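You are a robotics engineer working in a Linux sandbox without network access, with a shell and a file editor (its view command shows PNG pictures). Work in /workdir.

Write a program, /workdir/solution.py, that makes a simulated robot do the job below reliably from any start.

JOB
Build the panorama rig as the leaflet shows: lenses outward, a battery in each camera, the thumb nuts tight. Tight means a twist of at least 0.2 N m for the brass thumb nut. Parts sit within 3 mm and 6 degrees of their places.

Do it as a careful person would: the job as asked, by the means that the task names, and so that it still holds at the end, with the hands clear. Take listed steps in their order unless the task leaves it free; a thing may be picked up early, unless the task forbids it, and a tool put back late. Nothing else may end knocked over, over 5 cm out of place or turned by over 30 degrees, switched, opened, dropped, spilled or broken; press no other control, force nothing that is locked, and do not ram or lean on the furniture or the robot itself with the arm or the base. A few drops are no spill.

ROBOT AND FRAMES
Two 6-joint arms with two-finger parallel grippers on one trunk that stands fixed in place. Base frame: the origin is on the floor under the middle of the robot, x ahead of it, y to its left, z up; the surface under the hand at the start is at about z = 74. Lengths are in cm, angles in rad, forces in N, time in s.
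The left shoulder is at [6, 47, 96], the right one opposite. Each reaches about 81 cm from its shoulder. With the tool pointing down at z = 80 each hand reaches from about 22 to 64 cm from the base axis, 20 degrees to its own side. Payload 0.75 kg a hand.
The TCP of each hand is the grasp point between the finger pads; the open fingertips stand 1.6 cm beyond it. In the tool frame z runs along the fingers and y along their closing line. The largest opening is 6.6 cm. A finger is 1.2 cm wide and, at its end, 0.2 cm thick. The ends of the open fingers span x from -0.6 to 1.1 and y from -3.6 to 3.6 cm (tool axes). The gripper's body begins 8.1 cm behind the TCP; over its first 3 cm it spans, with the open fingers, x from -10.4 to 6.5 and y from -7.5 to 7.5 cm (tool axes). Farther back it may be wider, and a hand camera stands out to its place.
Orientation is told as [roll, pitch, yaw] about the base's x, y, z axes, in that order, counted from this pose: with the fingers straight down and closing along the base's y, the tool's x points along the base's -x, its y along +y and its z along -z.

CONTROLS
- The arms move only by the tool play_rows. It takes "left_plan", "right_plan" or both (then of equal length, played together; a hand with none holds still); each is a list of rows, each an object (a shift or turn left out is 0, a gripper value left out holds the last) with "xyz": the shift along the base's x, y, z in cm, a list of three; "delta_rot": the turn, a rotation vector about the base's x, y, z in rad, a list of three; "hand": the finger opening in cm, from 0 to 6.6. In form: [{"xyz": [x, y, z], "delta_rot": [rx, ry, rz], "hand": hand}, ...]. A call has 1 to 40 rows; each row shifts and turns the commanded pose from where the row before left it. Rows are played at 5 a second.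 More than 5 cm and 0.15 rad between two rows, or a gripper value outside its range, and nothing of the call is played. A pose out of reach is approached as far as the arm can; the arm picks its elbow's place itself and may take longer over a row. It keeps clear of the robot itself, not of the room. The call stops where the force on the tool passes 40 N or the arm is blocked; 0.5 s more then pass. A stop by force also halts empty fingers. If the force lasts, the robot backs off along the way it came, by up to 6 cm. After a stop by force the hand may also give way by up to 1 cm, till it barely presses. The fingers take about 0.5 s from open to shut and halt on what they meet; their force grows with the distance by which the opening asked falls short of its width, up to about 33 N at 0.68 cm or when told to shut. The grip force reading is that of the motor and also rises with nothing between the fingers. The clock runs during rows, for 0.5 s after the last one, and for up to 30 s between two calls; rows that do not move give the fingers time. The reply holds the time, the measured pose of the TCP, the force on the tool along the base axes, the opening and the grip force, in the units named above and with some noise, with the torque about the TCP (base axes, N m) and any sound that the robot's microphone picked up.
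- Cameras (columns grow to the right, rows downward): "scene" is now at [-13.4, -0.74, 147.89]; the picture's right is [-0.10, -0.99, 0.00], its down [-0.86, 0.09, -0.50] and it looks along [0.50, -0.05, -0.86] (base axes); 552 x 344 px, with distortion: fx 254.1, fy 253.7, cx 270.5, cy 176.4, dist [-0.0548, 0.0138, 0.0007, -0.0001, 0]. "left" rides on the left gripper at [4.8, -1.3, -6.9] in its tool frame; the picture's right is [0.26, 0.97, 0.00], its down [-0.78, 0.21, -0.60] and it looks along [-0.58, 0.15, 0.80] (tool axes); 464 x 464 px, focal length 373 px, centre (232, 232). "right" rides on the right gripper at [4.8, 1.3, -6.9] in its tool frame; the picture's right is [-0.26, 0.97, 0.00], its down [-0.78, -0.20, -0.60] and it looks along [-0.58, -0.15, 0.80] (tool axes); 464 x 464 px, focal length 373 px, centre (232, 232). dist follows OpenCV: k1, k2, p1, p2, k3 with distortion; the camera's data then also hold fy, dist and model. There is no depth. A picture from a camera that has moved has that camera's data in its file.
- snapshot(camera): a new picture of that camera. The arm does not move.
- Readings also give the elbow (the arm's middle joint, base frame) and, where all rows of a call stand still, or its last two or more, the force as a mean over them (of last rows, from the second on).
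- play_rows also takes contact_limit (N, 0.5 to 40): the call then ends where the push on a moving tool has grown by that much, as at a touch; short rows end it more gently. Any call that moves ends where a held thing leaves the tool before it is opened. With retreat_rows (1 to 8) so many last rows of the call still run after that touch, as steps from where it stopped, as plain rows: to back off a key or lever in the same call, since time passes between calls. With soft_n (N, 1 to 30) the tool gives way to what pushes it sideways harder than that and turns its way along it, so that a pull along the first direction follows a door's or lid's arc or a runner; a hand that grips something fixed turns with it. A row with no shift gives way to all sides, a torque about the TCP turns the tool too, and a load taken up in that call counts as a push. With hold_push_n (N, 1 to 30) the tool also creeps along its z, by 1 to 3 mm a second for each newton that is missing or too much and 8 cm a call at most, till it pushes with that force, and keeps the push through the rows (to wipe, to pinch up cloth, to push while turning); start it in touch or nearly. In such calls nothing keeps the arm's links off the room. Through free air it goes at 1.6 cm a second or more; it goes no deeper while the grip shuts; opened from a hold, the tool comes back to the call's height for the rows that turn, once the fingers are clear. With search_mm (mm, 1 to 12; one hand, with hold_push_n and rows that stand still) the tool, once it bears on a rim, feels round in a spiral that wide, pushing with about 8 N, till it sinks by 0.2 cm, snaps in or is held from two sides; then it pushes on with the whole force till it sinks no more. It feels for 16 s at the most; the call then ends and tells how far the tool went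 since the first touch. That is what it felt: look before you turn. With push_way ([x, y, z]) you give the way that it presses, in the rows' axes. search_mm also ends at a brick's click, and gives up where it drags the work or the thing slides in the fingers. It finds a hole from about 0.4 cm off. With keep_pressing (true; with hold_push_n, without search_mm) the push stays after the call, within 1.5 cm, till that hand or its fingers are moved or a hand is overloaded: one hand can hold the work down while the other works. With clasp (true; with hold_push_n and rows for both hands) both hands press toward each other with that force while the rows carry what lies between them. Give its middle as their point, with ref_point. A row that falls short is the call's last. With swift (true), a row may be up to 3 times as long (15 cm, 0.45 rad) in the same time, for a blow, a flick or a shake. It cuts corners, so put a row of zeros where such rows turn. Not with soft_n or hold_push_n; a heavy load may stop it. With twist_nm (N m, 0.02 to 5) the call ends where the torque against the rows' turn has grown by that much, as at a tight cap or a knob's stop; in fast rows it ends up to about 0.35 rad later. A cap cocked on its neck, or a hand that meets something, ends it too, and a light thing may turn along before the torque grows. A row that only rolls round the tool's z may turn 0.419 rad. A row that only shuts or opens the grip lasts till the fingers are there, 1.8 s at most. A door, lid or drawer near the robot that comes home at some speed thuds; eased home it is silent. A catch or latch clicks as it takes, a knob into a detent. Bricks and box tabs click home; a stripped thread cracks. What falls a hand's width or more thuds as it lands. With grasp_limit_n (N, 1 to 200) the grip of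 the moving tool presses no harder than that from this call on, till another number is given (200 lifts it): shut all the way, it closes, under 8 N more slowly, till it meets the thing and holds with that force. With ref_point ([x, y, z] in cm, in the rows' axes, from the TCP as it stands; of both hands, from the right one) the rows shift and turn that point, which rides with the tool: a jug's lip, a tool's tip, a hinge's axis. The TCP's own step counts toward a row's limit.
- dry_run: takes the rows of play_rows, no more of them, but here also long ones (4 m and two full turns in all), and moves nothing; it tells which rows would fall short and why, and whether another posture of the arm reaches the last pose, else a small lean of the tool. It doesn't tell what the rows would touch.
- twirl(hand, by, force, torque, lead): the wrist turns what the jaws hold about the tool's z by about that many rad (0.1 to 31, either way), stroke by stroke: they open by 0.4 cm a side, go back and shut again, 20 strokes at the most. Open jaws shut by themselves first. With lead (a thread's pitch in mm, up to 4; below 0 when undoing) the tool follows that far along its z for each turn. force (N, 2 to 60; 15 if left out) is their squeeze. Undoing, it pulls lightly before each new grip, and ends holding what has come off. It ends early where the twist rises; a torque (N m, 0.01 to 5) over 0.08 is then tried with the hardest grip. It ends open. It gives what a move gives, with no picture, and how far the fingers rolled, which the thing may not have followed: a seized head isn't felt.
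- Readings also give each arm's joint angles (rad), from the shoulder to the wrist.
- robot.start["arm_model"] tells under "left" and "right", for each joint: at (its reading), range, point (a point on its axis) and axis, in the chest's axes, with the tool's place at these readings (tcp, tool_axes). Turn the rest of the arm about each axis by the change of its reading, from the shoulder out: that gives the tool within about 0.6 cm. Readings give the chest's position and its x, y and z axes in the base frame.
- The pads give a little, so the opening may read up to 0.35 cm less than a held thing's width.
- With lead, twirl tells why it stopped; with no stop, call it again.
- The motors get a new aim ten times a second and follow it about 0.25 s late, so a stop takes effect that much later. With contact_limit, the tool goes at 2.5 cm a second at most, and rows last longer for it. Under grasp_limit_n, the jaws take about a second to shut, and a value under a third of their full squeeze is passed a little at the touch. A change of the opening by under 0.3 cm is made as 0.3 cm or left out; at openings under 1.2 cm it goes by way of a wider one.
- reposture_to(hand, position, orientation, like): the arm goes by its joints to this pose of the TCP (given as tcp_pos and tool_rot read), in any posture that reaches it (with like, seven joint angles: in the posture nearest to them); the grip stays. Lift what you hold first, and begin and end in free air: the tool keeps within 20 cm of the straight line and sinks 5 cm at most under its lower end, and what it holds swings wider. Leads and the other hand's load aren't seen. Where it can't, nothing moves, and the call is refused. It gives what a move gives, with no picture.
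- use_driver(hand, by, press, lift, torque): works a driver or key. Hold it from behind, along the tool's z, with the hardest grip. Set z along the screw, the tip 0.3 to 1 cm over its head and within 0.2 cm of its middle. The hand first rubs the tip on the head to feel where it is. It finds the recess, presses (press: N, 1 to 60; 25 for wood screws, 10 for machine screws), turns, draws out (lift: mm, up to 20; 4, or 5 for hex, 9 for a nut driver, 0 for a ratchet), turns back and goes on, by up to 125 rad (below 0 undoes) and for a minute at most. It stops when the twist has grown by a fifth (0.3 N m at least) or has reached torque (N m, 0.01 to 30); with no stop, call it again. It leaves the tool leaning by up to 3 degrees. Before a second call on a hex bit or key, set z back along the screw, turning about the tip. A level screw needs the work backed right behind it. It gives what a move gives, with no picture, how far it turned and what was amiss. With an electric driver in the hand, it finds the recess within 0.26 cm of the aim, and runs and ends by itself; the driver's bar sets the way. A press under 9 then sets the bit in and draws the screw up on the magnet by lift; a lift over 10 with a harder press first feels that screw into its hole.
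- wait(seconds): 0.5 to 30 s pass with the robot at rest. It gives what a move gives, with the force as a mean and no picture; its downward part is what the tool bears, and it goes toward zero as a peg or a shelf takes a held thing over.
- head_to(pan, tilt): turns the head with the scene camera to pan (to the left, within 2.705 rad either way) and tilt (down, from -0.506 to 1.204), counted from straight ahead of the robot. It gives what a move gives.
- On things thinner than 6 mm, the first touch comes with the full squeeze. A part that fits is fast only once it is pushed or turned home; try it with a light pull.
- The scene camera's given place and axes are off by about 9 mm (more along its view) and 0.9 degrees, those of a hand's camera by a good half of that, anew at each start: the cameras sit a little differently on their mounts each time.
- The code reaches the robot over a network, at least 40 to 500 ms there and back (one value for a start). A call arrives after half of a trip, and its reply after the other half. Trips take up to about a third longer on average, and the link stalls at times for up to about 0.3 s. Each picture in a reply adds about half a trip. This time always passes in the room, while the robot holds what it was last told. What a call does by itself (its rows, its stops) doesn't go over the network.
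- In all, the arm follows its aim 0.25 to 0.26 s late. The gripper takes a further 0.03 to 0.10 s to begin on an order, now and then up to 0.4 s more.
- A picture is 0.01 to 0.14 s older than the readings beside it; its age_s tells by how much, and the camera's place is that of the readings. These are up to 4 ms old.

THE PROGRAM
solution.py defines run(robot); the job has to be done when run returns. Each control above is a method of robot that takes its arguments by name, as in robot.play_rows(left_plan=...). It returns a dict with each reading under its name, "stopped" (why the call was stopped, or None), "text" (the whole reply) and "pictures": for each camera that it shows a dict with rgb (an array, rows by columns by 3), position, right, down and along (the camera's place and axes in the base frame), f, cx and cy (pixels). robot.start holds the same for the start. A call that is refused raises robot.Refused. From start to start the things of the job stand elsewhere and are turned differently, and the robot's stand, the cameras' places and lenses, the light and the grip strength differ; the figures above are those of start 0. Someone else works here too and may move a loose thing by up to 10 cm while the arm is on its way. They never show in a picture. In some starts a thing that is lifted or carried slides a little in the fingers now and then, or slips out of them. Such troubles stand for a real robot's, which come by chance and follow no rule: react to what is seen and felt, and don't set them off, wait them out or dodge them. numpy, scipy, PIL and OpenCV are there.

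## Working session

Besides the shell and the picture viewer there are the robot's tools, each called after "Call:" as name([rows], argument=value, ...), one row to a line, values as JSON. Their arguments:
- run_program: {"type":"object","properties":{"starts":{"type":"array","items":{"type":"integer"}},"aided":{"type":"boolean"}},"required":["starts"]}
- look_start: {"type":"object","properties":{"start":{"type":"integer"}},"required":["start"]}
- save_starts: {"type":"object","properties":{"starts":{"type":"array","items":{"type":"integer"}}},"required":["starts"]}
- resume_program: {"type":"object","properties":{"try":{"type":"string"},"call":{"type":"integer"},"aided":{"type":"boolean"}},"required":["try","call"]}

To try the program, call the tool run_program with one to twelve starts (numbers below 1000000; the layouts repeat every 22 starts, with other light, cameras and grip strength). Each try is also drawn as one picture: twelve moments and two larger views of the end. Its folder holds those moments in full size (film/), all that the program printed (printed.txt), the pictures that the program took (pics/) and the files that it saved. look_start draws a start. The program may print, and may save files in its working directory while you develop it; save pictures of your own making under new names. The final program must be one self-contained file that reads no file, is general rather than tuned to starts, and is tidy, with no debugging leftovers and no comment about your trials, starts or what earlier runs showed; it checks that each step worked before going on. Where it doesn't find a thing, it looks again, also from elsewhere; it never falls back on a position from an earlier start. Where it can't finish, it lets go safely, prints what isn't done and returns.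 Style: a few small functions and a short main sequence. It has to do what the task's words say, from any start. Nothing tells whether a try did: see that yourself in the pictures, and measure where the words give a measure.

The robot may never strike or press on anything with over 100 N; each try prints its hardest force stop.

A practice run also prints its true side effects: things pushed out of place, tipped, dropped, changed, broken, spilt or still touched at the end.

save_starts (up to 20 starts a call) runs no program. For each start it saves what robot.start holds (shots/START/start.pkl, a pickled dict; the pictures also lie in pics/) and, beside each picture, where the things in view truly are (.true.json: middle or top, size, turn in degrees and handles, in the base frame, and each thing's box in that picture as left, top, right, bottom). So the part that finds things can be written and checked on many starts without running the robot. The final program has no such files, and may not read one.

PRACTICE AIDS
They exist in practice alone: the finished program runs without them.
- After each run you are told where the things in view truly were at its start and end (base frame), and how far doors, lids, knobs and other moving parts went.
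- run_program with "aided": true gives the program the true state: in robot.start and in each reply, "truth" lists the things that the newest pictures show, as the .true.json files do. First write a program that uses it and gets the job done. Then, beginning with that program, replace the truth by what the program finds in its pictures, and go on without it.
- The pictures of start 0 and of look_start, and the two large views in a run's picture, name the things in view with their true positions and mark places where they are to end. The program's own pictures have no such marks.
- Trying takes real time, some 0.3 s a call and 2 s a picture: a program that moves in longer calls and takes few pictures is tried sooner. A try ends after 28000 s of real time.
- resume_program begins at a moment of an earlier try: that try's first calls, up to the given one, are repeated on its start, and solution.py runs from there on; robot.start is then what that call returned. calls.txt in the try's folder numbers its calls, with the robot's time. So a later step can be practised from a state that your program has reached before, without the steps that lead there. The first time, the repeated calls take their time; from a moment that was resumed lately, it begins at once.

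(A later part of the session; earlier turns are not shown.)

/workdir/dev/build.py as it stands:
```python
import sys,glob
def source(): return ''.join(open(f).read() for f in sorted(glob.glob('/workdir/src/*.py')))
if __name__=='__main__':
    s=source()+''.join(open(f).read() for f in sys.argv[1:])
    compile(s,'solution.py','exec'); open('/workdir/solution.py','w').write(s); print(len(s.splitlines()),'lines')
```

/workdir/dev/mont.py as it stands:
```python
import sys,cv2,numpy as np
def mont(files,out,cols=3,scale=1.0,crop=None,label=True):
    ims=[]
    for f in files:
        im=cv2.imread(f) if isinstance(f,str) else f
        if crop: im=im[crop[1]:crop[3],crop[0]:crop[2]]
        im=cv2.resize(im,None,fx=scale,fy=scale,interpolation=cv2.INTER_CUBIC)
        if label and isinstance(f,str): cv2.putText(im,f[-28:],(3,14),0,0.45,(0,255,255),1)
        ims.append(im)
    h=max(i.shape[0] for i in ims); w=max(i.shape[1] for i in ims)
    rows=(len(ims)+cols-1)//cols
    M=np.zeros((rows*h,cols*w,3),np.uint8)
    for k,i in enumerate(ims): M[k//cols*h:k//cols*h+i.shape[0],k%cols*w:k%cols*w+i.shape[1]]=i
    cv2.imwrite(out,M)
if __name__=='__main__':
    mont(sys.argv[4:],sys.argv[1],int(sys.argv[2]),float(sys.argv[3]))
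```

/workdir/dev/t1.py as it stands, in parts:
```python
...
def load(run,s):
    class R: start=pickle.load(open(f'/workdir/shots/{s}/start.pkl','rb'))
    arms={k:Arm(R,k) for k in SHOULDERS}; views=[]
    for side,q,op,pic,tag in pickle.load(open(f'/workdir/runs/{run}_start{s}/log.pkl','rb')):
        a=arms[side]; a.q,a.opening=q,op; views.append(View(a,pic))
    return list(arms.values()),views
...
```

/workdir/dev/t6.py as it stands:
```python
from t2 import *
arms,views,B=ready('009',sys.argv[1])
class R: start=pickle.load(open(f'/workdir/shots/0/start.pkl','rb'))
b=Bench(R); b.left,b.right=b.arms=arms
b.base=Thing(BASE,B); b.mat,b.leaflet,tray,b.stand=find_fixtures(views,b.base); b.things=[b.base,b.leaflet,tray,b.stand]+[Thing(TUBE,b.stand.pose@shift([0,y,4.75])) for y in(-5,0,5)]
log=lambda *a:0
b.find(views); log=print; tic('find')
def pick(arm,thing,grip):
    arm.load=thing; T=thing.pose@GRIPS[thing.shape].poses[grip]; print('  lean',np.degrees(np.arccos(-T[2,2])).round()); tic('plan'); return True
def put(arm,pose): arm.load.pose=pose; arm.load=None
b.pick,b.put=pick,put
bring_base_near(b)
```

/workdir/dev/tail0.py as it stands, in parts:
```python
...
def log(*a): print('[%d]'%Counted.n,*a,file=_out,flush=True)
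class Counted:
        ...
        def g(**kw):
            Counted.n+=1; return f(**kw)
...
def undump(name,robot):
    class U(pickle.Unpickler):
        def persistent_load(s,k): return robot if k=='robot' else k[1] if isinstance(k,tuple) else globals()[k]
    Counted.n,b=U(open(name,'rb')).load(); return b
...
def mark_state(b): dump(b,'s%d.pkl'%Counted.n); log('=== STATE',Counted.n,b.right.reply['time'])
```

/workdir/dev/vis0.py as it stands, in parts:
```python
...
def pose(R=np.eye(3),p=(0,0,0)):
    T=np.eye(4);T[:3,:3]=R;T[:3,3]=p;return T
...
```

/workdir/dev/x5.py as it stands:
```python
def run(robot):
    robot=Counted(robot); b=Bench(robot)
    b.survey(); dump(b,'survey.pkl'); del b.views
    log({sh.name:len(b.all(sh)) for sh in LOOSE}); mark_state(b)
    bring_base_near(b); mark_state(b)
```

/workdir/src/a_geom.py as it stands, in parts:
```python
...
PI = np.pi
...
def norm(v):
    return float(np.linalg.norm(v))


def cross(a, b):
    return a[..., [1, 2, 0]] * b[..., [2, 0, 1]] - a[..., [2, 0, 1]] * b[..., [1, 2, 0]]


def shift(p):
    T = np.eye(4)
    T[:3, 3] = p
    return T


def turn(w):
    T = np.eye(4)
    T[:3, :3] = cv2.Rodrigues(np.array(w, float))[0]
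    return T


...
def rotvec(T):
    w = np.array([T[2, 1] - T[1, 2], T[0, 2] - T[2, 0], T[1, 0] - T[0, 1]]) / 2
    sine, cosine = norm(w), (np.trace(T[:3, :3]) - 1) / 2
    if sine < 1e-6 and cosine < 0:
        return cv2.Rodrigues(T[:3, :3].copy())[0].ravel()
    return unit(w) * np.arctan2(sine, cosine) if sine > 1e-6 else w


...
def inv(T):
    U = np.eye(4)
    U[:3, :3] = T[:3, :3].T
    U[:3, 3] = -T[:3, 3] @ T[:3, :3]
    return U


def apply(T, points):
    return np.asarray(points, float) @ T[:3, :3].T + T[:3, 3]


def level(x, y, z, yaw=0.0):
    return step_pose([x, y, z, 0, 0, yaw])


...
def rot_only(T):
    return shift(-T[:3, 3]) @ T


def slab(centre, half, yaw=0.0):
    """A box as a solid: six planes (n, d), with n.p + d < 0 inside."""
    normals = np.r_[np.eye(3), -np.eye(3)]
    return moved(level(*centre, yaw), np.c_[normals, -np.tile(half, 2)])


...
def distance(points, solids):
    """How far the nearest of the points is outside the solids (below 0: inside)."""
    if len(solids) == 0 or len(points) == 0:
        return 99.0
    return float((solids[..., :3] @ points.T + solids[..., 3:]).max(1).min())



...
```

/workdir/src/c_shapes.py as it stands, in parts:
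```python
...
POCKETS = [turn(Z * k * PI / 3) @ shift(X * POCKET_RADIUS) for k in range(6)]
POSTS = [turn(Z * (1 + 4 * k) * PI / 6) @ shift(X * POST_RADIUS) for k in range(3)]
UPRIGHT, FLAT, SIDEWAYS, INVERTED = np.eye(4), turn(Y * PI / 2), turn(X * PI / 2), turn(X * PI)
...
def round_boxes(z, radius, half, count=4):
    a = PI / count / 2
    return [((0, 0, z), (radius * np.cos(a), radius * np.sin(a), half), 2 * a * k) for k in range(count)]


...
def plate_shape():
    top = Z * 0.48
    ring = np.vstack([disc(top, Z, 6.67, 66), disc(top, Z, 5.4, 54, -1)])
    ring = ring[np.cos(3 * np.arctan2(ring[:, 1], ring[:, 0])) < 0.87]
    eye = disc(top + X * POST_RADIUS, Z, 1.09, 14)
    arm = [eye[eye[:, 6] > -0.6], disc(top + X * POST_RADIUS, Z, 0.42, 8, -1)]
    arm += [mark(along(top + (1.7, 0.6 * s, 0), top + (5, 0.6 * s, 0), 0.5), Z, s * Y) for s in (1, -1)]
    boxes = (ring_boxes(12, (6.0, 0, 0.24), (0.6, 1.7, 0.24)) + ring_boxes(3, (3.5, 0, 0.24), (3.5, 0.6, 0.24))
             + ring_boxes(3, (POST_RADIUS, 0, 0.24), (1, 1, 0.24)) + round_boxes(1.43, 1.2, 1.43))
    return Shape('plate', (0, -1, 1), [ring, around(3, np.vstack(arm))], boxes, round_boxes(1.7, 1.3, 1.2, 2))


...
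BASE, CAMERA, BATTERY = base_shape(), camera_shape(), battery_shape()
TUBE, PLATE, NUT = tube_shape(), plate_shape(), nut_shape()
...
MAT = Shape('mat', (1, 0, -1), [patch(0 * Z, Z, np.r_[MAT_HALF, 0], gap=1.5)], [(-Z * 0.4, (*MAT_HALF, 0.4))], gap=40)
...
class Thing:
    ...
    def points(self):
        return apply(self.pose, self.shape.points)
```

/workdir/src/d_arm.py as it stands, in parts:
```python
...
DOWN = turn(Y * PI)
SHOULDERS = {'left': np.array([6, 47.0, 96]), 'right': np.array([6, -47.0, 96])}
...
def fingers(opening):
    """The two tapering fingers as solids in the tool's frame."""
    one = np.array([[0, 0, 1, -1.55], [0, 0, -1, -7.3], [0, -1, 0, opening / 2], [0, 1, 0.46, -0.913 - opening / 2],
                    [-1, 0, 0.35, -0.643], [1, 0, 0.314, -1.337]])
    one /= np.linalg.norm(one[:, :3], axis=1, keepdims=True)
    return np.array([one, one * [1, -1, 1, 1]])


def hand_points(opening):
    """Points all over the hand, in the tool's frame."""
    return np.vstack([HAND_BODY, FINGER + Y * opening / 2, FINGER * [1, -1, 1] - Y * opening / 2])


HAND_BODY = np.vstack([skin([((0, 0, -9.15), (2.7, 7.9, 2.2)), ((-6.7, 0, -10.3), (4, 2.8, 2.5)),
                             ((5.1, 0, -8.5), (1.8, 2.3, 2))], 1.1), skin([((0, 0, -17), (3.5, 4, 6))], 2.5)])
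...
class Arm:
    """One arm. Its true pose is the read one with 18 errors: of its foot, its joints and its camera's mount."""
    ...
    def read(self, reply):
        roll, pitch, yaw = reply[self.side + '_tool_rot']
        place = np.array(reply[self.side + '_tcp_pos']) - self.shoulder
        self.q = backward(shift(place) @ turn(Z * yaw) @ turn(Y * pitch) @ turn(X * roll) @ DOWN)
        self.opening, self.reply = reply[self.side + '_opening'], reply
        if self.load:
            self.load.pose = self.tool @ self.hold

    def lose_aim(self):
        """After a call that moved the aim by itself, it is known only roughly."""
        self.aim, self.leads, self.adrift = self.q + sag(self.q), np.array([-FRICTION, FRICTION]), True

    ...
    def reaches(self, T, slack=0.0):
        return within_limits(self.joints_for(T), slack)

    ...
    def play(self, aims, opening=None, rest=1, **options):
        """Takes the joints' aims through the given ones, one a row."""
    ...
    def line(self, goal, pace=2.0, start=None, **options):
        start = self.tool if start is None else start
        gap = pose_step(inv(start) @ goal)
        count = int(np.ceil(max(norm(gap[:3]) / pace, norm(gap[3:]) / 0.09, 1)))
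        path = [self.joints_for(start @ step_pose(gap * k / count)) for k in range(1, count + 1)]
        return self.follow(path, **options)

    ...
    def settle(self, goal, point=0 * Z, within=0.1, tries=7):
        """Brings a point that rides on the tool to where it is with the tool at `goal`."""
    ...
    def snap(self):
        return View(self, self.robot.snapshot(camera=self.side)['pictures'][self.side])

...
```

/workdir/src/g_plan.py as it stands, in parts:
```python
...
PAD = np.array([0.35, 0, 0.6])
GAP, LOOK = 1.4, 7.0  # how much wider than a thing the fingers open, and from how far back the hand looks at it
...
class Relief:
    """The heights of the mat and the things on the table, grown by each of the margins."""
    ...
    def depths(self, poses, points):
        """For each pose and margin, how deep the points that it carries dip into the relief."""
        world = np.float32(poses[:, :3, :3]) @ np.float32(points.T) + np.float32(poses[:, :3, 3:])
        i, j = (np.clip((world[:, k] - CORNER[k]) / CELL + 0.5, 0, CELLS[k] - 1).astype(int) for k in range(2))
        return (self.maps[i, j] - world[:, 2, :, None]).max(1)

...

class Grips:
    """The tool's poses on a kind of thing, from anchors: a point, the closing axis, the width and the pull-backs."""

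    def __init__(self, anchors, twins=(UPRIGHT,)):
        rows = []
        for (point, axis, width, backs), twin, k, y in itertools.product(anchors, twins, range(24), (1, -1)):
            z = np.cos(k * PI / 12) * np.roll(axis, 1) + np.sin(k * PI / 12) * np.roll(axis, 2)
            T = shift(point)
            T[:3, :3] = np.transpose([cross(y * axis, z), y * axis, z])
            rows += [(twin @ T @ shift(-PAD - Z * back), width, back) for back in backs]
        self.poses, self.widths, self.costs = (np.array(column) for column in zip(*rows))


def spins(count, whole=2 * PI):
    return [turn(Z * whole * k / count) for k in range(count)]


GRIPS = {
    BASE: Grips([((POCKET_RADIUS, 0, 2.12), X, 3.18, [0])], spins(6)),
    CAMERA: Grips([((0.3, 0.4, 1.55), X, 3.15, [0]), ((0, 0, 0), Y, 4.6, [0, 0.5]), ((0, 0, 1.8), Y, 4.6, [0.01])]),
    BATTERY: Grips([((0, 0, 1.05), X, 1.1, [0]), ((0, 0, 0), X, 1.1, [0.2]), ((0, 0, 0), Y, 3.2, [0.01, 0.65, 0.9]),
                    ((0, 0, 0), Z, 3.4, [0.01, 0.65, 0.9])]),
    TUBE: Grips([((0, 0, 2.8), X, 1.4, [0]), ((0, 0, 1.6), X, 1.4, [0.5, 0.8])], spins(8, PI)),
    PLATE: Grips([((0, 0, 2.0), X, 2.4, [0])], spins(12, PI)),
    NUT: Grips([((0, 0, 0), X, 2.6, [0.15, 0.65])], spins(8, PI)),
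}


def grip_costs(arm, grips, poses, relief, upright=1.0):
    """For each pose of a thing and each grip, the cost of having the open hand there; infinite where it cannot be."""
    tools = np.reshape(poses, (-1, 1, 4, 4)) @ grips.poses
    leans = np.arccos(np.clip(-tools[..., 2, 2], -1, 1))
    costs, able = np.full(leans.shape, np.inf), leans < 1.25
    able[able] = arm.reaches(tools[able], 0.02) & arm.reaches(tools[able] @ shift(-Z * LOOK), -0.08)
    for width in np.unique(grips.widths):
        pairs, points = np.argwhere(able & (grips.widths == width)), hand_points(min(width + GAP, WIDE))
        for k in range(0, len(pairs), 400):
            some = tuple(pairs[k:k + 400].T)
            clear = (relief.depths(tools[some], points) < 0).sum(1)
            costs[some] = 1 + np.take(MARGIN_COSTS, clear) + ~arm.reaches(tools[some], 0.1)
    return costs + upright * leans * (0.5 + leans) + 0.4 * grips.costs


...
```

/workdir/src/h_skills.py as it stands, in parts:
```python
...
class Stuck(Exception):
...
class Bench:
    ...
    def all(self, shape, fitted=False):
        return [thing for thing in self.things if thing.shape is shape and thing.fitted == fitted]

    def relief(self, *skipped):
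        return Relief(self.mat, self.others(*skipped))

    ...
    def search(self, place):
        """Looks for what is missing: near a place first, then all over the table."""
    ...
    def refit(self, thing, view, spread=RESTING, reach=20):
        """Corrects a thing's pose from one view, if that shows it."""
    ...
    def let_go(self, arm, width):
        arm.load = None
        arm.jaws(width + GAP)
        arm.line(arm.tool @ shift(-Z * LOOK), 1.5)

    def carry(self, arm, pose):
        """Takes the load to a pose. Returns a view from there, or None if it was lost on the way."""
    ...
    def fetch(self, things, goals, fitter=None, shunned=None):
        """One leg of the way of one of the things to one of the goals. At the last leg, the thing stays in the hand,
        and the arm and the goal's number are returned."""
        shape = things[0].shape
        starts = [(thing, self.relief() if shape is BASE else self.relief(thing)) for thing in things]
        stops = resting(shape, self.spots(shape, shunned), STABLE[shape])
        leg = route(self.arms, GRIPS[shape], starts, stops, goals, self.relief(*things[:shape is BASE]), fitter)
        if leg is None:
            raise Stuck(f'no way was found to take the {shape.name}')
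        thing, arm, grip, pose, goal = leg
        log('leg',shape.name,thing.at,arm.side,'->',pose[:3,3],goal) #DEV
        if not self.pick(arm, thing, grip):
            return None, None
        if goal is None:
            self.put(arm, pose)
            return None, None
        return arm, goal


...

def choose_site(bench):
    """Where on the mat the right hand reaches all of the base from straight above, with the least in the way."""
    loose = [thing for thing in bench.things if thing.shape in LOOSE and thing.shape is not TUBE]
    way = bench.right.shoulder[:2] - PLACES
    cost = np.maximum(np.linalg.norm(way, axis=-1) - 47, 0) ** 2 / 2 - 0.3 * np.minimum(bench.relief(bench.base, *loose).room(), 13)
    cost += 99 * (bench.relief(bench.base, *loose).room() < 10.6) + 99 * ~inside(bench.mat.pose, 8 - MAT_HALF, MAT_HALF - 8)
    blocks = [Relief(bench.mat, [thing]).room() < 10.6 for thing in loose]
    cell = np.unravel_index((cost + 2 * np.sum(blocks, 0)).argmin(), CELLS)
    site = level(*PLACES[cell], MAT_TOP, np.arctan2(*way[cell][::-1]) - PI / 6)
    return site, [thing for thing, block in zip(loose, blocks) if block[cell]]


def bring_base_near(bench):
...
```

```bash
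cd /workdir && cat > dev/t7.py <<'E'
from t2 import *
class R: start=pickle.load(open(f'/workdir/shots/0/start.pkl','rb'))
arms=[Arm(R,s) for s in SHOULDERS]; g=GRIPS[BASE]
mat=Thing(MAT,level(50,0,74.8))
B=level(0,0,0)
rel=Relief(mat,[Thing(BASE,level(54,0,74.8))]); T=level(54,0,74.8)@g.poses[:48]
d=rel.depths(T,hand_points(3.18+GAP))
for k in range(48):
    if T[k,2,2]<-.3: print(k,T[k,:3,2],T[k,:3,0],d[k],rel.depths(T[k:k+1],HAND_BODY))
for xy in((54,0),(56,-1),(55,-4.4)):
  for yaw in range(0,120,15):
    base=Thing(BASE,level(*xy,74.8,np.radians(yaw))); rel=Relief(mat,[base]); out=[]
    for a in arms:
        c=grip_costs(a,g,[base.pose],rel)[0]; T=base.pose@g.poses; r=a.reaches(T,.02)&(T[:,2,2]<-.3)
        out.append((int(r.sum()),np.isfinite(c).sum().item(),np.degrees(np.arccos(-T[r,2,2].clip(-1,1))).round().astype(int).tolist()[:0],np.degrees(np.arccos(-T[np.isfinite(c),2,2].clip(-1,1))).round().astype(int).tolist()))
    print(xy,yaw,out)
E
python3 dev/t7.py
```

```text
28 [ 0.   -0.87 -0.5 ] [ 0.    0.5  -0.87] [0.3  1.14 2.26 9.45] [[0.12 0.12 2.26 4.63]]
29 [ 0.   -0.87 -0.5 ] [ 0.   -0.5   0.87] [3.37 3.37 3.37 9.49] [[3.37 3.37 3.37 4.31]]
30 [ 0.   -0.71 -0.71] [ 0.    0.71 -0.71] [1.6  2.51 2.71 8.85] [[1.6  2.51 2.71 3.98]]
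31 [ 0.   -0.71 -0.71] [ 0.   -0.71  0.71] [1.33 2.24 2.44 8.88] [[1.33 2.24 2.44 4.47]]
32 [ 0.   -0.5  -0.87] [ 0.    0.87 -0.5 ] [1.89 2.58 2.78 8.13] [[1.89 2.58 2.78 4.51]]
33 [ 0.   -0.5  -0.87] [ 0.   -0.87  0.5 ] [1.7  2.39 2.59 8.29] [[1.7  2.39 2.59 3.63]]
34 [ 0.   -0.26 -0.97] [ 0.    0.97 -0.26] [1.65 2.39 2.59 6.87] [[1.65 2.39 2.59 3.32]]
35 [ 0.   -0.26 -0.97] [ 0.   -0.97  0.26] [1.55 1.7  2.18 6.89] [[1.55 1.7  2.18 2.68]]
36 [ 0. -0. -1.] [ 0.  1. -0.] [1.23 1.38 1.58 4.73] [[1.23 1.38 1.58 2.08]]
37 [ 0. -0. -1.] [ 0. -1.  0.] [-0.07  1.18  1.38  4.73] [[-0.07  0.93  1.13  1.63]]
38 [ 0.    0.26 -0.97] [0.   0.97 0.26] [0.01 1.26 1.46 1.96] [[0.01 0.16 0.59 1.33]]
39 [ 0.    0.26 -0.97] [ 0.   -0.97 -0.26] [-0.05  1.28  1.48  1.98] [[-1.35 -1.2  -0.74  0.02]]
40 [ 0.    0.5  -0.87] [0.   0.87 0.5 ] [1.41 2.51 3.67 4.52] [[1.41 2.51 3.67 4.17]]
41 [ 0.    0.5  -0.87] [ 0.   -0.87 -0.5 ] [0.11 1.3  1.5  4.44] [[0.11 1.21 1.41 3.82]]
42 [ 0.    0.71 -0.71] [0.   0.71 0.71] [5.15 5.3  5.64 6.71] [[5.15 5.3  5.5  6.  ]]
43 [ 0.    0.71 -0.71] [ 0.   -0.71 -0.71] [3.88 4.8  5.52 6.59] [[3.88 4.8  5.   5.5 ]]
44 [ 0.    0.87 -0.5 ] [0.   0.5  0.87] [7.2  7.35 7.86 8.76] [[7.2  7.35 7.55 8.05]]
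45 [ 0.    0.87 -0.5 ] [ 0.   -0.5  -0.87] [6.59 7.12 7.72 8.62] [[6.59 6.74 6.94 7.44]]
(54, 0) 0 [(12, 0, [], []), (12, 0, [], [])]
(54, 0) 15 [(12, 0, [], []), (10, 0, [], [])]
(54, 0) 30 [(12, 0, [], []), (12, 0, [], [])]
(54, 0) 45 [(10, 0, [], []), (12, 0, [], [])]
(54, 0) 60 [(12, 0, [], []), (12, 0, [], [])]
(54, 0) 75 [(12, 0, [], []), (10, 0, [], [])]
(54, 0) 90 [(12, 0, [], []), (12, 0, [], [])]
(54, 0) 105 [(10, 0, [], []), (12, 0, [], [])]
(56, -1) 0 [(8, 0, [], []), (11, 0, [], [])]
(56, -1) 15 [(12, 0, [], []), (6, 0, [], [])]
(56, -1) 30 [(8, 0, [], []), (12, 0, [], [])]
(56, -1) 45 [(4, 0, [], []), (12, 0, [], [])]
(56, -1) 60 [(8, 0, [], []), (11, 0, [], [])]
(56, -1) 75 [(12, 0, [], []), (6, 0, [], [])]
(56, -1) 90 [(8, 0, [], []), (12, 0, [], [])]
(56, -1) 105 [(4, 0, [], []), (12, 0, [], [])]
(55, -4.4) 0 [(4, 0, [], []), (21, 2, [], [15, 15])]
(55, -4.4) 15 [(8, 0, [], []), (19, 2, [], [15, 15])]
(55, -4.4) 30 [(2, 0, [], []), (22, 2, [], [15, 15])]
(55, -4.4) 45 [(0, 0, [], []), (20, 1, [], [15])]
(55, -4.4) 60 [(4, 0, [], []), (21, 0, [], [])]
(55, -4.4) 75 [(8, 0, [], []), (19, 0, [], [])]
(55, -4.4) 90 [(2, 0, [], []), (22, 1, [], [15])]
(55, -4.4) 105 [(0, 0, [], []), (20, 1, [], [15])]
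```

```bash
cd /workdir && sed -i 's/    BASE: Grips(\[((POCKET_RADIUS, 0, 2.12), X, 3.18, \[0\])\], spins(6)),/    BASE: Grips([((0, 0, 8.0), X, 0.55, [0])], [post @ spin for post in POSTS for spin in spins(6, PI)]),/' src/g_plan.py && python3 dev/t6.py 13 | tail -12 && python3 dev/build.py dev/tail0.py dev/x5.py
```

```text
  [plan 1.0s]
site [ 50.75 -31.75  74.8 ] 47.277108625634035 ['nut']
route nut [2.57]
leg nut [ 48.72 -36.92  75.76] right -> [36.75 -1.75 75.8 ] 0
  lean 5.0
  [plan 1.6s]
site [ 50.75 -31.75  74.8 ] 47.277108625634035 []
route base [3.1]
leg base [53.26  0.19 74.8 ] right -> [ 50.75 -31.75  74.8 ] 0
  lean 15.0
  [plan 0.3s]
site [ 50.75 -31.75  74.8 ] 47.277108625634035 []
1210 lines
```

Call:
run_program(starts=[0,13,6])

```text
start 0: the program ran to its end; ended at 304 s after 117 calls; force stops 0; side effects: none; picture: runs/013_start0/film.png
truly, at the start (base frame, cm): rig base middle [48.0, -7.0, 79.9], turned -90.0 degrees; rig camera middle [45.4, 22.1, 78.1], turned 17.0 degrees; teal battery middle [43.4, 10.4, 76.5], turned 116.0 degrees; rig camera middle [60.5, 22.6, 78.1], turned -173.0 degrees; teal battery middle [37.1, 28.7, 76.5], turned 150.0 degrees; rig camera middle [32.0, -15.6, 78.1], turned -147.0 degrees; teal battery middle [39.8, 19.6, 76.5], turned 48.0 degrees; rig camera middle [51.9, 28.9, 78.1], turned -124.0 degrees; teal battery middle [29.5, -1.9, 76.5], turned 156.0 degrees; rig camera middle [65.3, 13.7, 75.5], turned 113.0 degrees; teal battery middle [58.1, 15.3, 76.5], turned 169.0 degrees; rig camera middle [29.6, 2.9, 78.1], turned -173.0 degrees; teal battery middle [36.8, 5.7, 76.5], turned 126.0 degrees; blue top plate middle [47.0, -26.6, 76.2], turned -78.0 degrees;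 spacer tube middle [33.5, -23.0, 79.5], turned -90.0 degrees; spacer tube middle [33.5, -28.0, 79.5], turned -90.0 degrees
truly, at the end (base frame, cm): rig base middle [54.3, -31.2, 79.9], turned 63.0 degrees; rig camera middle [45.4, 22.1, 78.1], turned 17.0 degrees; teal battery middle [43.4, 10.4, 76.5], turned 116.0 degrees; rig camera middle [60.5, 22.6, 78.1], turned -173.0 degrees; teal battery middle [37.1, 28.7, 76.5], turned 150.0 degrees; rig camera middle [32.0, -15.6, 78.1], turned -147.0 degrees; teal battery middle [39.8, 19.6, 76.5], turned 48.0 degrees; rig camera middle [51.9, 28.9, 78.1], turned -124.0 degrees; teal battery middle [29.5, -1.9, 76.5], turned 155.0 degrees; rig camera middle [65.3, 13.7, 75.5], turned 113.0 degrees; teal battery middle [58.1, 15.3, 76.5], turned 169.0 degrees; rig camera middle [29.6, 2.9, 78.1], turned -173.0 degrees; teal battery middle [36.8, 5.7, 76.5], turned 126.0 degrees; blue top plate middle [29.6, -56.2, 75.4], turned -150.0 degrees; spacer tube middle [33.5, -23.0, 79.5], turned -90.0 degrees; spacer tube middle [33.5, -28.0, 79.5], turned -90.0 degrees

start 13: the program ran to its end; ended at 346 s after 137 calls; force stops 0; side effects: none; picture: runs/013_start13/film.png
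truly, at the start (base frame, cm): rig base middle [53.6, 0.3, 79.9], turned -91.0 degrees; rig camera middle [47.8, 32.5, 78.1], turned 129.0 degrees; teal battery middle [34.3, 31.1, 76.5], turned -152.0 degrees; rig camera middle [31.6, 18.6, 77.3], turned 88.0 degrees; teal battery middle [46.0, 20.9, 76.5], turned 49.0 degrees; rig camera middle [63.1, 23.7, 78.1], turned -81.0 degrees; teal battery middle [63.7, 41.6, 76.1], turned -112.0 degrees; rig camera middle [58.0, 33.6, 78.1], turned 102.0 degrees; teal battery middle [30.4, 1.4, 74.5], turned 54.0 degrees; rig camera middle [65.2, 33.8, 78.1], turned -12.0 degrees; teal battery middle [50.0, 38.0, 76.5], turned 31.0 degrees; rig camera middle [56.3, 42.4, 77.7], turned -83.0 degrees; teal battery middle [31.2, 10.1, 74.5], turned -90.0 degrees; blue top plate middle [53.5, -22.5, 76.2], turned -71.0 degrees; spacer tube middle [38.7, -15.3, 79.5], turned -91.0 degrees; spacer tube middle [38.6, -20.3, 79.5], turned -91.0 degrees
truly, at the end (base frame, cm): rig base middle [50.5, -40.3, 79.9], turned 116.0 degrees; rig camera middle [47.8, 32.5, 78.1], turned 129.0 degrees; teal battery middle [34.3, 31.1, 76.5], turned -152.0 degrees; rig camera middle [31.6, 18.6, 77.3], turned 88.0 degrees; teal battery middle [46.0, 20.9, 76.5], turned 49.0 degrees; rig camera middle [63.1, 23.7, 78.1], turned -81.0 degrees; teal battery middle [63.7, 41.6, 76.1], turned -112.0 degrees; rig camera middle [58.0, 33.6, 78.1], turned 102.0 degrees; teal battery middle [30.4, 1.4, 74.5], turned 54.0 degrees; rig camera middle [65.2, 33.8, 78.1], turned -12.0 degrees; teal battery middle [50.0, 38.0, 76.5], turned 31.0 degrees; rig camera middle [56.3, 42.4, 77.7], turned -83.0 degrees; teal battery middle [31.2,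 10.1, 74.5], turned -90.0 degrees; blue top plate middle [34.0, -48.3, 75.4], turned -150.0 degrees; spacer tube middle [38.7, -15.3, 79.5], turned -91.0 degrees; spacer tube middle [38.6, -20.3, 79.5], turned -91.0 degrees

start 6: the program crashed; ended at 501 s after 228 calls; force stops 0; side effects: none; picture: runs/013_start6/film.png
truly, at the start (base frame, cm): rig base middle [55.9, -1.1, 79.9], turned -15.0 degrees; rig camera middle [45.0, 32.1, 78.1], turned 61.0 degrees; teal battery middle [31.2, 30.3, 75.7], turned 82.0 degrees; rig camera middle [51.0, 44.0, 77.3], turned -147.0 degrees; teal battery middle [39.0, 37.9, 76.5], turned -126.0 degrees; rig camera middle [46.7, 18.6, 78.1], turned 123.0 degrees; teal battery middle [35.8, 0.4, 76.5], turned 12.0 degrees; rig camera middle [55.3, 25.8, 78.1], turned -170.0 degrees; teal battery middle [32.8, 13.7, 76.5], turned 82.0 degrees; rig camera middle [38.4, 6.8, 78.1], turned -168.0 degrees; teal battery middle [38.3, -6.1, 76.5], turned -118.0 degrees; rig camera middle [65.0, 20.2, 78.1], turned 68.0 degrees; teal battery middle [59.1, 20.3, 76.5], turned -34.0 degrees; blue top plate middle [53.5, -24.9, 76.2], turned -70.0 degrees; spacer tube middle [38.5, -18.0, 79.5], turned -90.0 degrees; spacer tube middle [38.5, -23.0, 79.5], turned -90.0 degrees
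truly, at the end (base frame, cm): rig base middle [55.9, -1.1, 79.9], turned -15.0 degrees; rig camera middle [45.0, 32.1, 78.1], turned 61.0 degrees; teal battery middle [31.2, 30.3, 75.7], turned 82.0 degrees; rig camera middle [51.0, 44.0, 77.3], turned -147.0 degrees; teal battery middle [39.0, 37.9, 76.5], turned -126.0 degrees; rig camera middle [46.7, 18.6, 78.1], turned 123.0 degrees; teal battery middle [35.8, 0.4, 76.5], turned 12.0 degrees; rig camera middle [55.3, 25.8, 78.1], turned -170.0 degrees; teal battery middle [32.8, 13.7, 76.5], turned 82.0 degrees; rig camera middle [38.4, 6.8, 78.1], turned -168.0 degrees; teal battery middle [38.3, -6.1, 76.5], turned -118.0 degrees; rig camera middle [65.0, 20.2, 78.1], turned 68.0 degrees; teal battery middle [59.1, 20.3, 76.5], turned -34.0 degrees; blue top plate middle [53.8, -24.3, 76.2], turned -69.0 degrees; spacer tube middle [38.5, -18.0, 79.5], turned -90.0 degrees; spacer tube middle [38.5, -23.0, 79.5], turned -90.0 degrees
Traceback (most recent call last):
  File "solution.py", line 1210, in run
    bring_base_near(b); mark_state(b)
    ~~~~~~~~~~~~~~~^^^
  File "solution.py", line 1170, in bring_base_near
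    raise Stuck('the base could not be brought within reach')
<run_path>.Stuck: the base could not be brought within reach
```

```bash
cd /workdir && for s in 0 13 6; do echo == $s; grep -v '^\[[0-9]*\]     ' runs/013_start$s/log.txt | head -32 | cut -c1-150; done; ls runs/013_start*/ov | head -40; python3 dev/mont.py view/a.png 4 0.4 runs/013_start0/ov/*.jpg runs/013_start13/ov/*.jpg
```

```text
== 0
[81] {'plate': 1, 'camera': 6, 'battery': 6, 'nut': 3}
[81] === STATE 81 113.7
[81] site [ 48.75 -30.    74.8 ] 46.00611372415627 ['plate']
[81] route plate [2.]
[81] leg plate [ 48.69 -26.63  74.71] right -> [ 30.5  -57.25  74.  ] 0
[84]   refit plate 0.84 119 [-0.02 -0.01  0.1 ] [ 0.17 -0.   -0.15]
[87]   shut plate right [ 0.1   0.01 -0.04] 2.68 2.4 lean 0
[91]   hold plate 0.83 52 [-0.03  0.01 -0.02] [-0.21 -0.12 -0.2 ] 2.68
[93]   down [ 0.1  -0.14  0.05]
[96]   refit plate 0.82 121 [-0.02  0.08  0.06] [-0.12  0.14  0.12]
[96] site [ 48.75 -30.    74.8 ] 46.00611372415627 []
[96] route base [2.7]
[96] leg base [48.66 -7.22 74.8 ] right -> [ 48.75 -30.    74.8 ] 0
[99]   refit base 0.91 81 [-0.01  0.03  0.  ] [ 0.16 -0.02 -0.05]
[104]   shut base right [-0.02 -0.1  -0.13] 0.5 0.55 lean 0
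[108] LOST base [ 47.22 -29.72  78.68]
[117] site [ 48.75 -30.    74.8 ] 46.00611372415627 []
[117] === STATE 117 303.3
== 13
[83] {'plate': 1, 'camera': 6, 'battery': 6, 'nut': 3}
[83] === STATE 83 118.7
[83] site [ 50.75 -31.75  74.8 ] 47.277108625634035 ['plate', 'nut']
[83] route plate [2.]
[83] leg plate [ 54.06 -22.35  74.71] right -> [ 33.75 -49.25  74.  ] 0
[86]   refit plate 0.82 127 [-0.03 -0.02  0.13] [-0.24 -0.01 -0.18]
[89]   shut plate right [-0.04  0.08 -0.02] 2.68 2.4 lean 0
[93]   hold plate 0.81 52 [-0.02  0.01 -0.  ] [ 0.07  0.17 -0.69] 2.68
[95]   down [ 0.15 -0.09  0.05]
[98]   refit plate 0.77 129 [-0.01  0.06  0.09] [-0.21  0.19  0.05]
[98] site [ 50.75 -31.75  74.8 ] 47.277108625634035 ['nut']
[98] route nut [2.57]
[98] leg nut [ 48.67 -36.93  75.73] right -> [36.75 -1.5  75.8 ] 0
[101]   refit nut 0.76 50 [-0.01  0.06 -0.05] [-0.76 -0.27  0.32]
[105]   shut nut right [-0.17  0.14  0.08] 2.48 2.6 lean 4
[109]   hold nut 0.61 37 [-0.02 -0.01 -0.06] [0.05 4.23 0.  ] 2.48
[111]   down [ 0.    0.03 -0.16]
[114]   refit nut 0.81 50 [ 0.01 -0.06 -0.1 ] [-0.22 -0.29  0.  ]
[114] site [ 50.75 -31.75  74.8 ] 47.277108625634035 []
[114] route base [3.1]
[114] leg base [53.23  0.21 74.8 ] right -> [ 50.75 -31.75  74.8 ] 0
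[116]   refit base 0.95 120 [0.01 0.01 0.01] [-0.02  0.05 -0.01]
[119]   shut base right [-0.16  0.08  0.13] 0.49 0.55 lean 15
[124]   hold base 0.08 116 [ 0.15 -0.01 -0.1 ] [0.01 1.32 0.24] 0.51
[126]   down [0.11 0.23 0.11]
[129]   refit base 0.11 116 [-0.16  0.07  0.  ] [ 0.08  0.21 -1.32]
[129] LOST base [ 50.86 -31.52  74.8 ]
[137] site [ 50.75 -31.75  74.8 ] 47.277108625634035 []
[137] === STATE 137 345.3
== 6
[86] {'plate': 1, 'camera': 6, 'battery': 6, 'nut': 3}
[86] === STATE 86 130.8
[86] site [ 51.25 -32.5   74.8 ] 47.51644452187053 ['plate', 'nut']
[86] route plate [2.]
[86] leg plate [ 54.09 -24.11  74.7 ] right -> [ 34.75 -51.5   74.  ] 0
[89]   refit plate 0.83 129 [ 0.03 -0.01  0.13] [-0.21 -0.01 -0.1 ]
[92]   shut plate right [0.02 0.01 0.19] 2.71 2.4 lean 0
[94] site [ 51.25 -32.5   74.8 ] 47.51644452187053 ['plate', 'nut']
[94] route plate [2.]
[94] leg plate [ 54.12 -24.12  74.83] right -> [ 34.75 -51.5   74.  ] 0
[96]   refit plate 0.82 132 [-0.13 -0.05 -0.09] [-0.02  0.33 -0.  ]
[100]   shut plate right [-0.14  0.07 -0.26] 2.71 2.4 lean 0
[102] site [ 51.25 -32.5   74.8 ] 47.51644452187053 ['plate', 'nut']
[102] route plate [2.]
[102] leg plate [ 53.99 -24.17  74.74] right -> [ 34.75 -51.5   74.  ] 0
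[104]   refit plate 0.85 134 [0.09 0.08 0.07] [ 0.05 -0.22  0.18]
[108]   shut plate right [ 0.15 -0.09  0.19] 2.71 2.4 lean 0
[110] site [ 51.25 -32.5   74.8 ] 47.51644452187053 ['plate', 'nut']
[110] route plate [2.]
[110] leg plate [ 54.08 -24.09  74.81] right -> [ 34.75 -51.5   74.  ] 0
[112]   refit plate 0.83 129 [ 0.01 -0.06 -0.01] [-0.13  0.03  0.07]
[116]   shut plate right [-0.09  0.09 -0.15] 2.71 2.4 lean 0
[118] site [ 51.25 -32.5   74.8 ] 47.51644452187053 ['plate', 'nut']
[118] route plate [2.]
[118] leg plate [ 54.08 -24.15  74.8 ] right -> [ 34.75 -51.5   74.  ] 0
[120]   refit plate 0.82 133 [0.08 0.14 0.01] [ 0.1  -0.04  0.2 ]
[126]   shut plate right [ 0.11 -0.   -0.21] 2.71 2.4 lean 0
[128] site [ 51.25 -32.5   74.8 ] 47.51644452187053 ['plate', 'nut']
[128] route plate [2.]
[128] leg plate [ 54.16 -24.01  74.81] right -> [ 34.75 -51.5   74.  ] 0
[130]   refit plate 0.84 131 [-0.01  0.03 -0.01] [ 0.03 -0.06 -0.  ]
[138]   shut plate right [ 0.02  0.02 -0.06] 2.71 2.4 lean 0
runs/013_start0/ov:
0084_plate.jpg
0091_plate.jpg
0096_plate.jpg
0099_base.jpg

runs/013_start13/ov:
0086_plate.jpg
0093_plate.jpg
0098_plate.jpg
0101_nut.jpg
0109_nut.jpg
0114_nut.jpg
0116_base.jpg
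0124_base.jpg
0129_base.jpg

runs/013_start6/ov:
0089_plate.jpg
0096_plate.jpg
0104_plate.jpg
0112_plate.jpg
0120_plate.jpg
0130_plate.jpg
0142_plate.jpg
0152_plate.jpg
0161_plate.jpg
0169_plate.jpg
0177_plate.jpg
0187_plate.jpg
0197_plate.jpg
0205_plate.jpg
0213_plate.jpg
0222_plate.jpg
```

View /workdir/view/a.png

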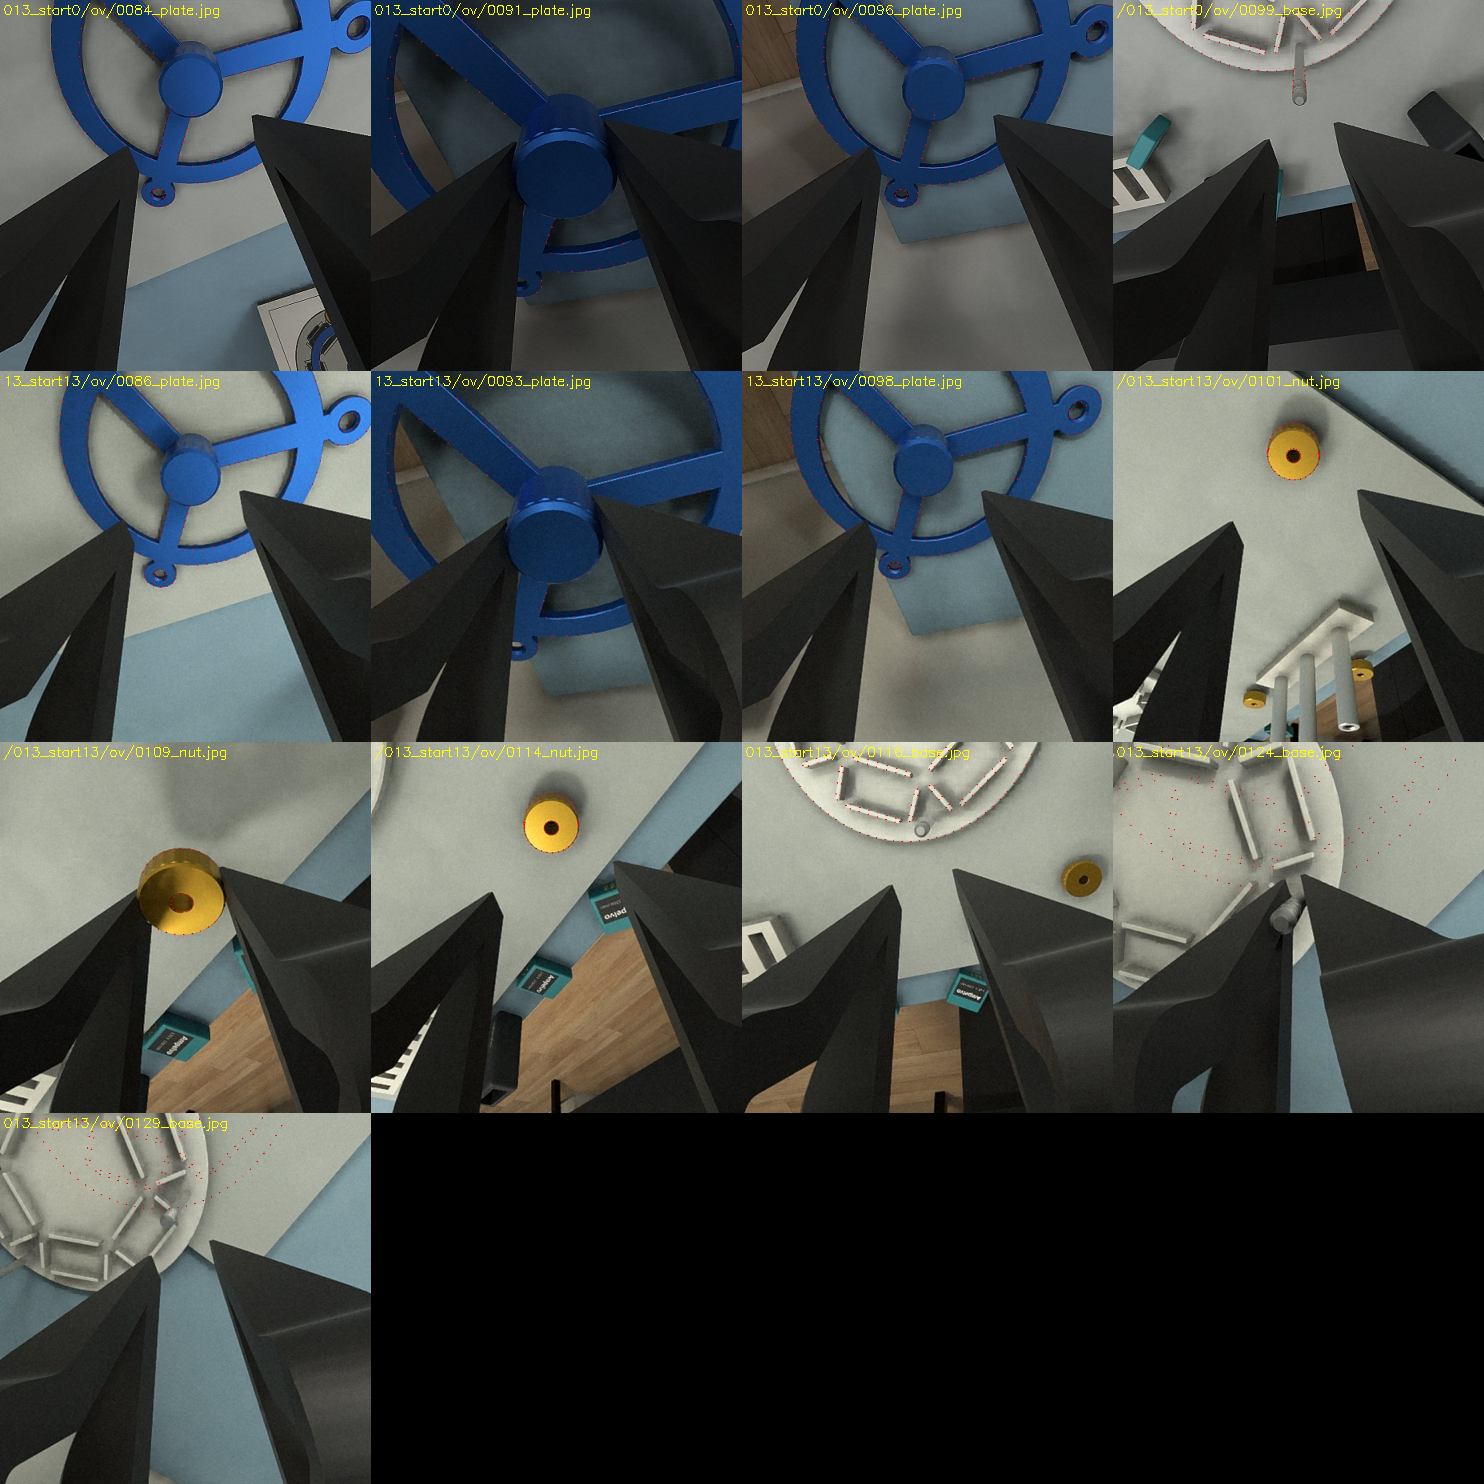

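```bash
cd /workdir && sed -n '100,112p' runs/013_start0/calls.txt | cut -c1-260; echo; sed -n '118,130p' runs/013_start13/calls.txt | cut -c1-260
```

```text
100 265.4 s play_rows
101 266.5 s play_rows
102 267.5 s play_rows
103 268.9 s play_rows
104 270.1 s play_rows
105 271.7 s play_rows
106 280.3 s play_rows
107 284.7 s play_rows
108 285.9 s play_rows
109 286.7 s reposture_to
110 290.7 s play_rows
111 290.8 s snapshot
112 294.6 s play_rows

118 304.5 s play_rows
119 305.8 s play_rows
120 307.5 s play_rows
121 316.4 s play_rows
122 320.4 s play_rows
123 321.5 s play_rows
124 321.7 s snapshot
125 323.1 s play_rows
126 324.6 s play_rows
127 325.9 s play_rows
128 328.4 s play_rows
129 328.6 s snapshot
130 332.4 s play_rows
```

```bash
cd /workdir && python3 - <<'E'
p='src/g_plan.py'; s=open(p).read()
i=s.index("class Grips:"); j=s.index("def grip_costs")
s=s[:i]+'''class Grips:
    """The tool's poses on a kind of thing, with the widths between the fingers and a cost for each."""

    def __init__(self, rows, twins=(UPRIGHT,)):
        rows = [(twin @ pose, width, cost) for twin in twins for pose, width, cost in rows]
        self.poses, self.widths, self.costs = (np.array(column) for column in zip(*rows))


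def pinches(point, axis, width, backs=(0,), cost=0.0):
    """Grips from all round a closing axis, with the pads at a point or so far back from it."""
    rows = []
    for angle, y, back in itertools.product(np.arange(24) * PI / 12, (axis, -axis), backs):
        z, T = np.cos(angle) * np.roll(axis, 1) + np.sin(angle) * np.roll(axis, 2), shift(point)
        T[:3, :3] = np.transpose([cross(y, z), y, z])
        rows.append((T @ shift(-PAD - Z * back), width, cost + 0.4 * back))
    return rows


def spins(count, whole=2 * PI):
    return [turn(Z * whole * k / count) for k in range(count)]


GRIPS = {
    BASE: Grips([(pocket @ shift(Z * 2.12) @ turn(X * s * lean) @ turn(Z * s * PI / 2) @ DOWN @ shift(-PAD), 3.18, lean)
                 for pocket, s in zip(POCKETS, (1, -1)) for lean in (0.25, 0.35, 0.45, 0.55)], spins(3)),
    CAMERA: Grips(pinches((0.3, 0.4, 1.55), X, 3.15) + pinches(0 * Z, Y, 4.6, (0, 0.5)) + pinches(1.8 * Z, Y, 4.6)),
    BATTERY: Grips(pinches(1.05 * Z, X, 1.1) + pinches(0 * Z, X, 1.1, cost=0.1)
                   + pinches(0 * Z, Y, 3.2, (0, 0.65, 0.9)) + pinches(0 * Z, Z, 3.4, (0, 0.65, 0.9))),
    TUBE: Grips(pinches(2.8 * Z, X, 1.4) + pinches(1.6 * Z, X, 1.4, (0.5, 0.8)), spins(8, PI)),
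    PLATE: Grips(pinches(2.0 * Z, X, 2.8), spins(12, PI)),
    NUT: Grips(pinches(0 * Z, X, 2.6, (0.15, 0.65)), spins(8, PI)),
}


'''+s[j:]
s=s.replace("+ 0.4 * grips.costs","+ grips.costs")
open(p,'w').write(s)
p='src/h_skills.py'; s=open(p).read()
s=s.replace("self.relief() if shape is BASE else self.relief(thing)","self.relief(thing)")
open(p,'w').write(s)
p='src/c_shapes.py'; s=open(p).read()
s=s.replace("round_boxes(1.43, 1.2, 1.43))","round_boxes(1.43, 1.4, 1.43))")
open(p,'w').write(s)
E
cat > dev/t7.py <<'E'
from t2 import *
class R: start=pickle.load(open(f'/workdir/shots/0/start.pkl','rb'))
arms=[Arm(R,s) for s in SHOULDERS]; g=GRIPS[BASE]
pts=BASE.points[BASE.points[:,2]>3]
for T in g.poses[:8]:
    print([round(distance(apply(inv(T),pts),np.reshape(s,(-1,6,4))),2) for s in (fingers(4.6),slab((0,0,-9.15),(2.4,7.6,1.9)),slab((0,0,-9.6),(2.4,7.6,1.5)),slab((-6.7,0,-10.3),(3.7,2.5,2.2)),slab((5.1,0,-8.5),(1.5,2,1.7)))])
mat=Thing(MAT,level(50,0,74.8))
for xy in((54,0),(56,-1),(57,1)):
  out=[]
  for yaw in range(0,120,15):
    base=Thing(BASE,level(*xy,74.8,np.radians(yaw))); rel=Relief(mat,[Thing(NUT,level(30,50,75))])
    out.append([g.costs[np.isfinite(grip_costs(a,g,[base.pose],rel)[0])].min(initial=9).item() for a in arms])
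  print(xy,out)
E
python3 dev/t7.py
```

```text
[1.7, 2.36, 2.53, 1.65, 3.69]
[1.08, 2.22, 2.22, 2.23, 3.69]
[0.89, 1.17, 1.17, 2.87, 3.69]
[0.6, 0.09, 0.09, 3.57, 3.69]
[1.7, 2.36, 2.53, 1.65, 3.68]
[1.08, 2.22, 2.22, 2.23, 3.68]
[0.89, 1.17, 1.17, 2.87, 3.69]
[0.6, 0.09, 0.09, 3.57, 3.68]
(54, 0) [[0.45, 0.35], [0.45, 0.45], [0.35, 0.35], [0.45, 0.45], [0.35, 0.45], [0.35, 0.55], [0.45, 0.45], [0.55, 0.35]]
(56, -1) [[0.55, 0.45], [0.55, 0.55], [0.55, 0.45], [9.0, 0.45], [0.55, 0.55], [0.55, 0.55], [0.55, 0.45], [9.0, 0.45]]
(57, 1) [[0.55, 9.0], [0.55, 9.0], [0.55, 9.0], [9.0, 9.0], [0.55, 9.0], [0.55, 9.0], [0.55, 9.0], [9.0, 9.0]]
```

```bash
cd /workdir && sed -i 's/(0.25, 0.35, 0.45, 0.55)/(0.25, 0.35, 0.45, 0.51)/' src/g_plan.py && python3 - <<'E'
p='src/h_skills.py'; s=open(p).read()
i=s.index("def choose_site"); open('src/i_job.py','w').write('''

# ---------------------------------------------------------------- the job

'''+s[i:]+'''

# For each kind: its host, its seats there, the turns that sit alike, how far it goes in, and how far above its seat
# the fingers let it go.
FITS = {
    CAMERA: (BASE, [pocket @ shift(Z * 4.175) for pocket in POCKETS], [UPRIGHT], 1.175, 0),
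    BATTERY: (CAMERA, [shift(Z * 2.5)], spins(2), 2.5, 1.1),
    TUBE: (BASE, [post @ shift(Z * 4.625) for post in POSTS], [s @ f for s in spins(8) for f in (UPRIGHT, INVERTED)], 9.425, 1.6),
    PLATE: (BASE, [level(0, 0, 8.375, PI / 6)], spins(3), 1.925, 0),
    NUT: (BASE, [post @ shift(Z * 9.855) for post in POSTS], spins(8), 1.445, 1.3),
}
FIXED = (0.2, 0.2, 0.12, 0.006, 0.006, 0.02)


def free_seats(bench, shape):
    hosts = [bench.base] if FITS[shape][0] is BASE else bench.all(FITS[shape][0], True)
    return [(host, seat) for host in hosts for seat in FITS[shape][1]
            if all(norm(thing.at - (host.pose @ seat)[:3, 3]) > 1.5 for thing in bench.all(shape, True))]


def install(bench, shape):
    _, _, twins, _, short = FITS[shape]
    for _ in range(40):
        seats = [(host, seat @ twin) for host, seat in free_seats(bench, shape) for twin in twins]
        if not seats:
            return
        if not bench.all(shape):
            bench.search(bench.base.at)
            continue
        arm, k = bench.fetch(bench.all(shape), [shift(Z * short) @ host.pose @ seat for host, seat in seats], bench.right)
        if arm:
            insert(bench, arm, *seats[k])
        mark_state(bench) #DEV
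    raise Stuck(f'not every {shape.name} is in its place')


def insert(bench, arm, host, seat):
    thing = arm.load
    depth, short = FITS[thing.shape][3:]
    view = bench.carry(arm, shift(Z * (depth + 2)) @ host.pose @ seat)
    if view is None:
        return
    bench.refit(host, view, FIXED, 0)
    home = host.pose @ seat
    tip = apply(arm.hold @ inv(rot_only(home)), Z * apply(rot_only(home), thing.shape.points)[:, 2].min())
    mouth = apply(home @ inv(arm.hold), tip) + Z * depth

    def above(height):
        return shift(Z * height) @ home @ inv(arm.hold)

    def off(): return (apply(arm.tool,tip)-mouth)*10
    def note(tag): log('   ',tag,'off mm',off(),'rot',np.degrees(rotvec(thing.pose@inv(home))),'F',arm.reply['right_ft_force'],arm.reply['stopped'])
    for attempt in range(4):
        arm.line(above(depth + 0.4), 1.0)
        arm.settle(above(depth + 0.4), tip, 0.12, 5); note('ready')
        arm.line(above(depth - 0.7), 0.4, start=above(depth+.4), learn=False); note('peck')
        if off()[2] < -3.5: break
        if attempt==1:
            arm.play([],rest=3,hold_push_n=6,search_mm=4,push_way=[0,0,-1]); arm.lose_aim(); note('search'); log(arm.reply['text'].split('left_tcp_pos')[0],arm.reply['text'].split('head pan')[1])
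            if off()[2] < -3.5: break
    arm.line(shift(Z*(short-0.3-(thing.at-home[:3,3])[2]))@arm.tool, 0.7, learn=False); note('down')
    bench.let_go(arm, arm.width)
    thing.pose = home
    if bench.refit(thing, arm.snap(), (0.2, 0.2, 0.6, 0.03, 0.03, 0.05), 0):
        thing.fitted = True
''')
open(p,'w').write(s[:i].rstrip()+'\n')
E
cat > dev/x6.py <<'E'
def run(robot):
    robot=Counted(robot); b=undump('/workdir/runs/013_start0/s81.pkl',robot)
    bring_base_near(b); mark_state(b)
    install(b,CAMERA)
E
python3 dev/build.py dev/tail0.py dev/x6.py
```

```text
1282 lines
```

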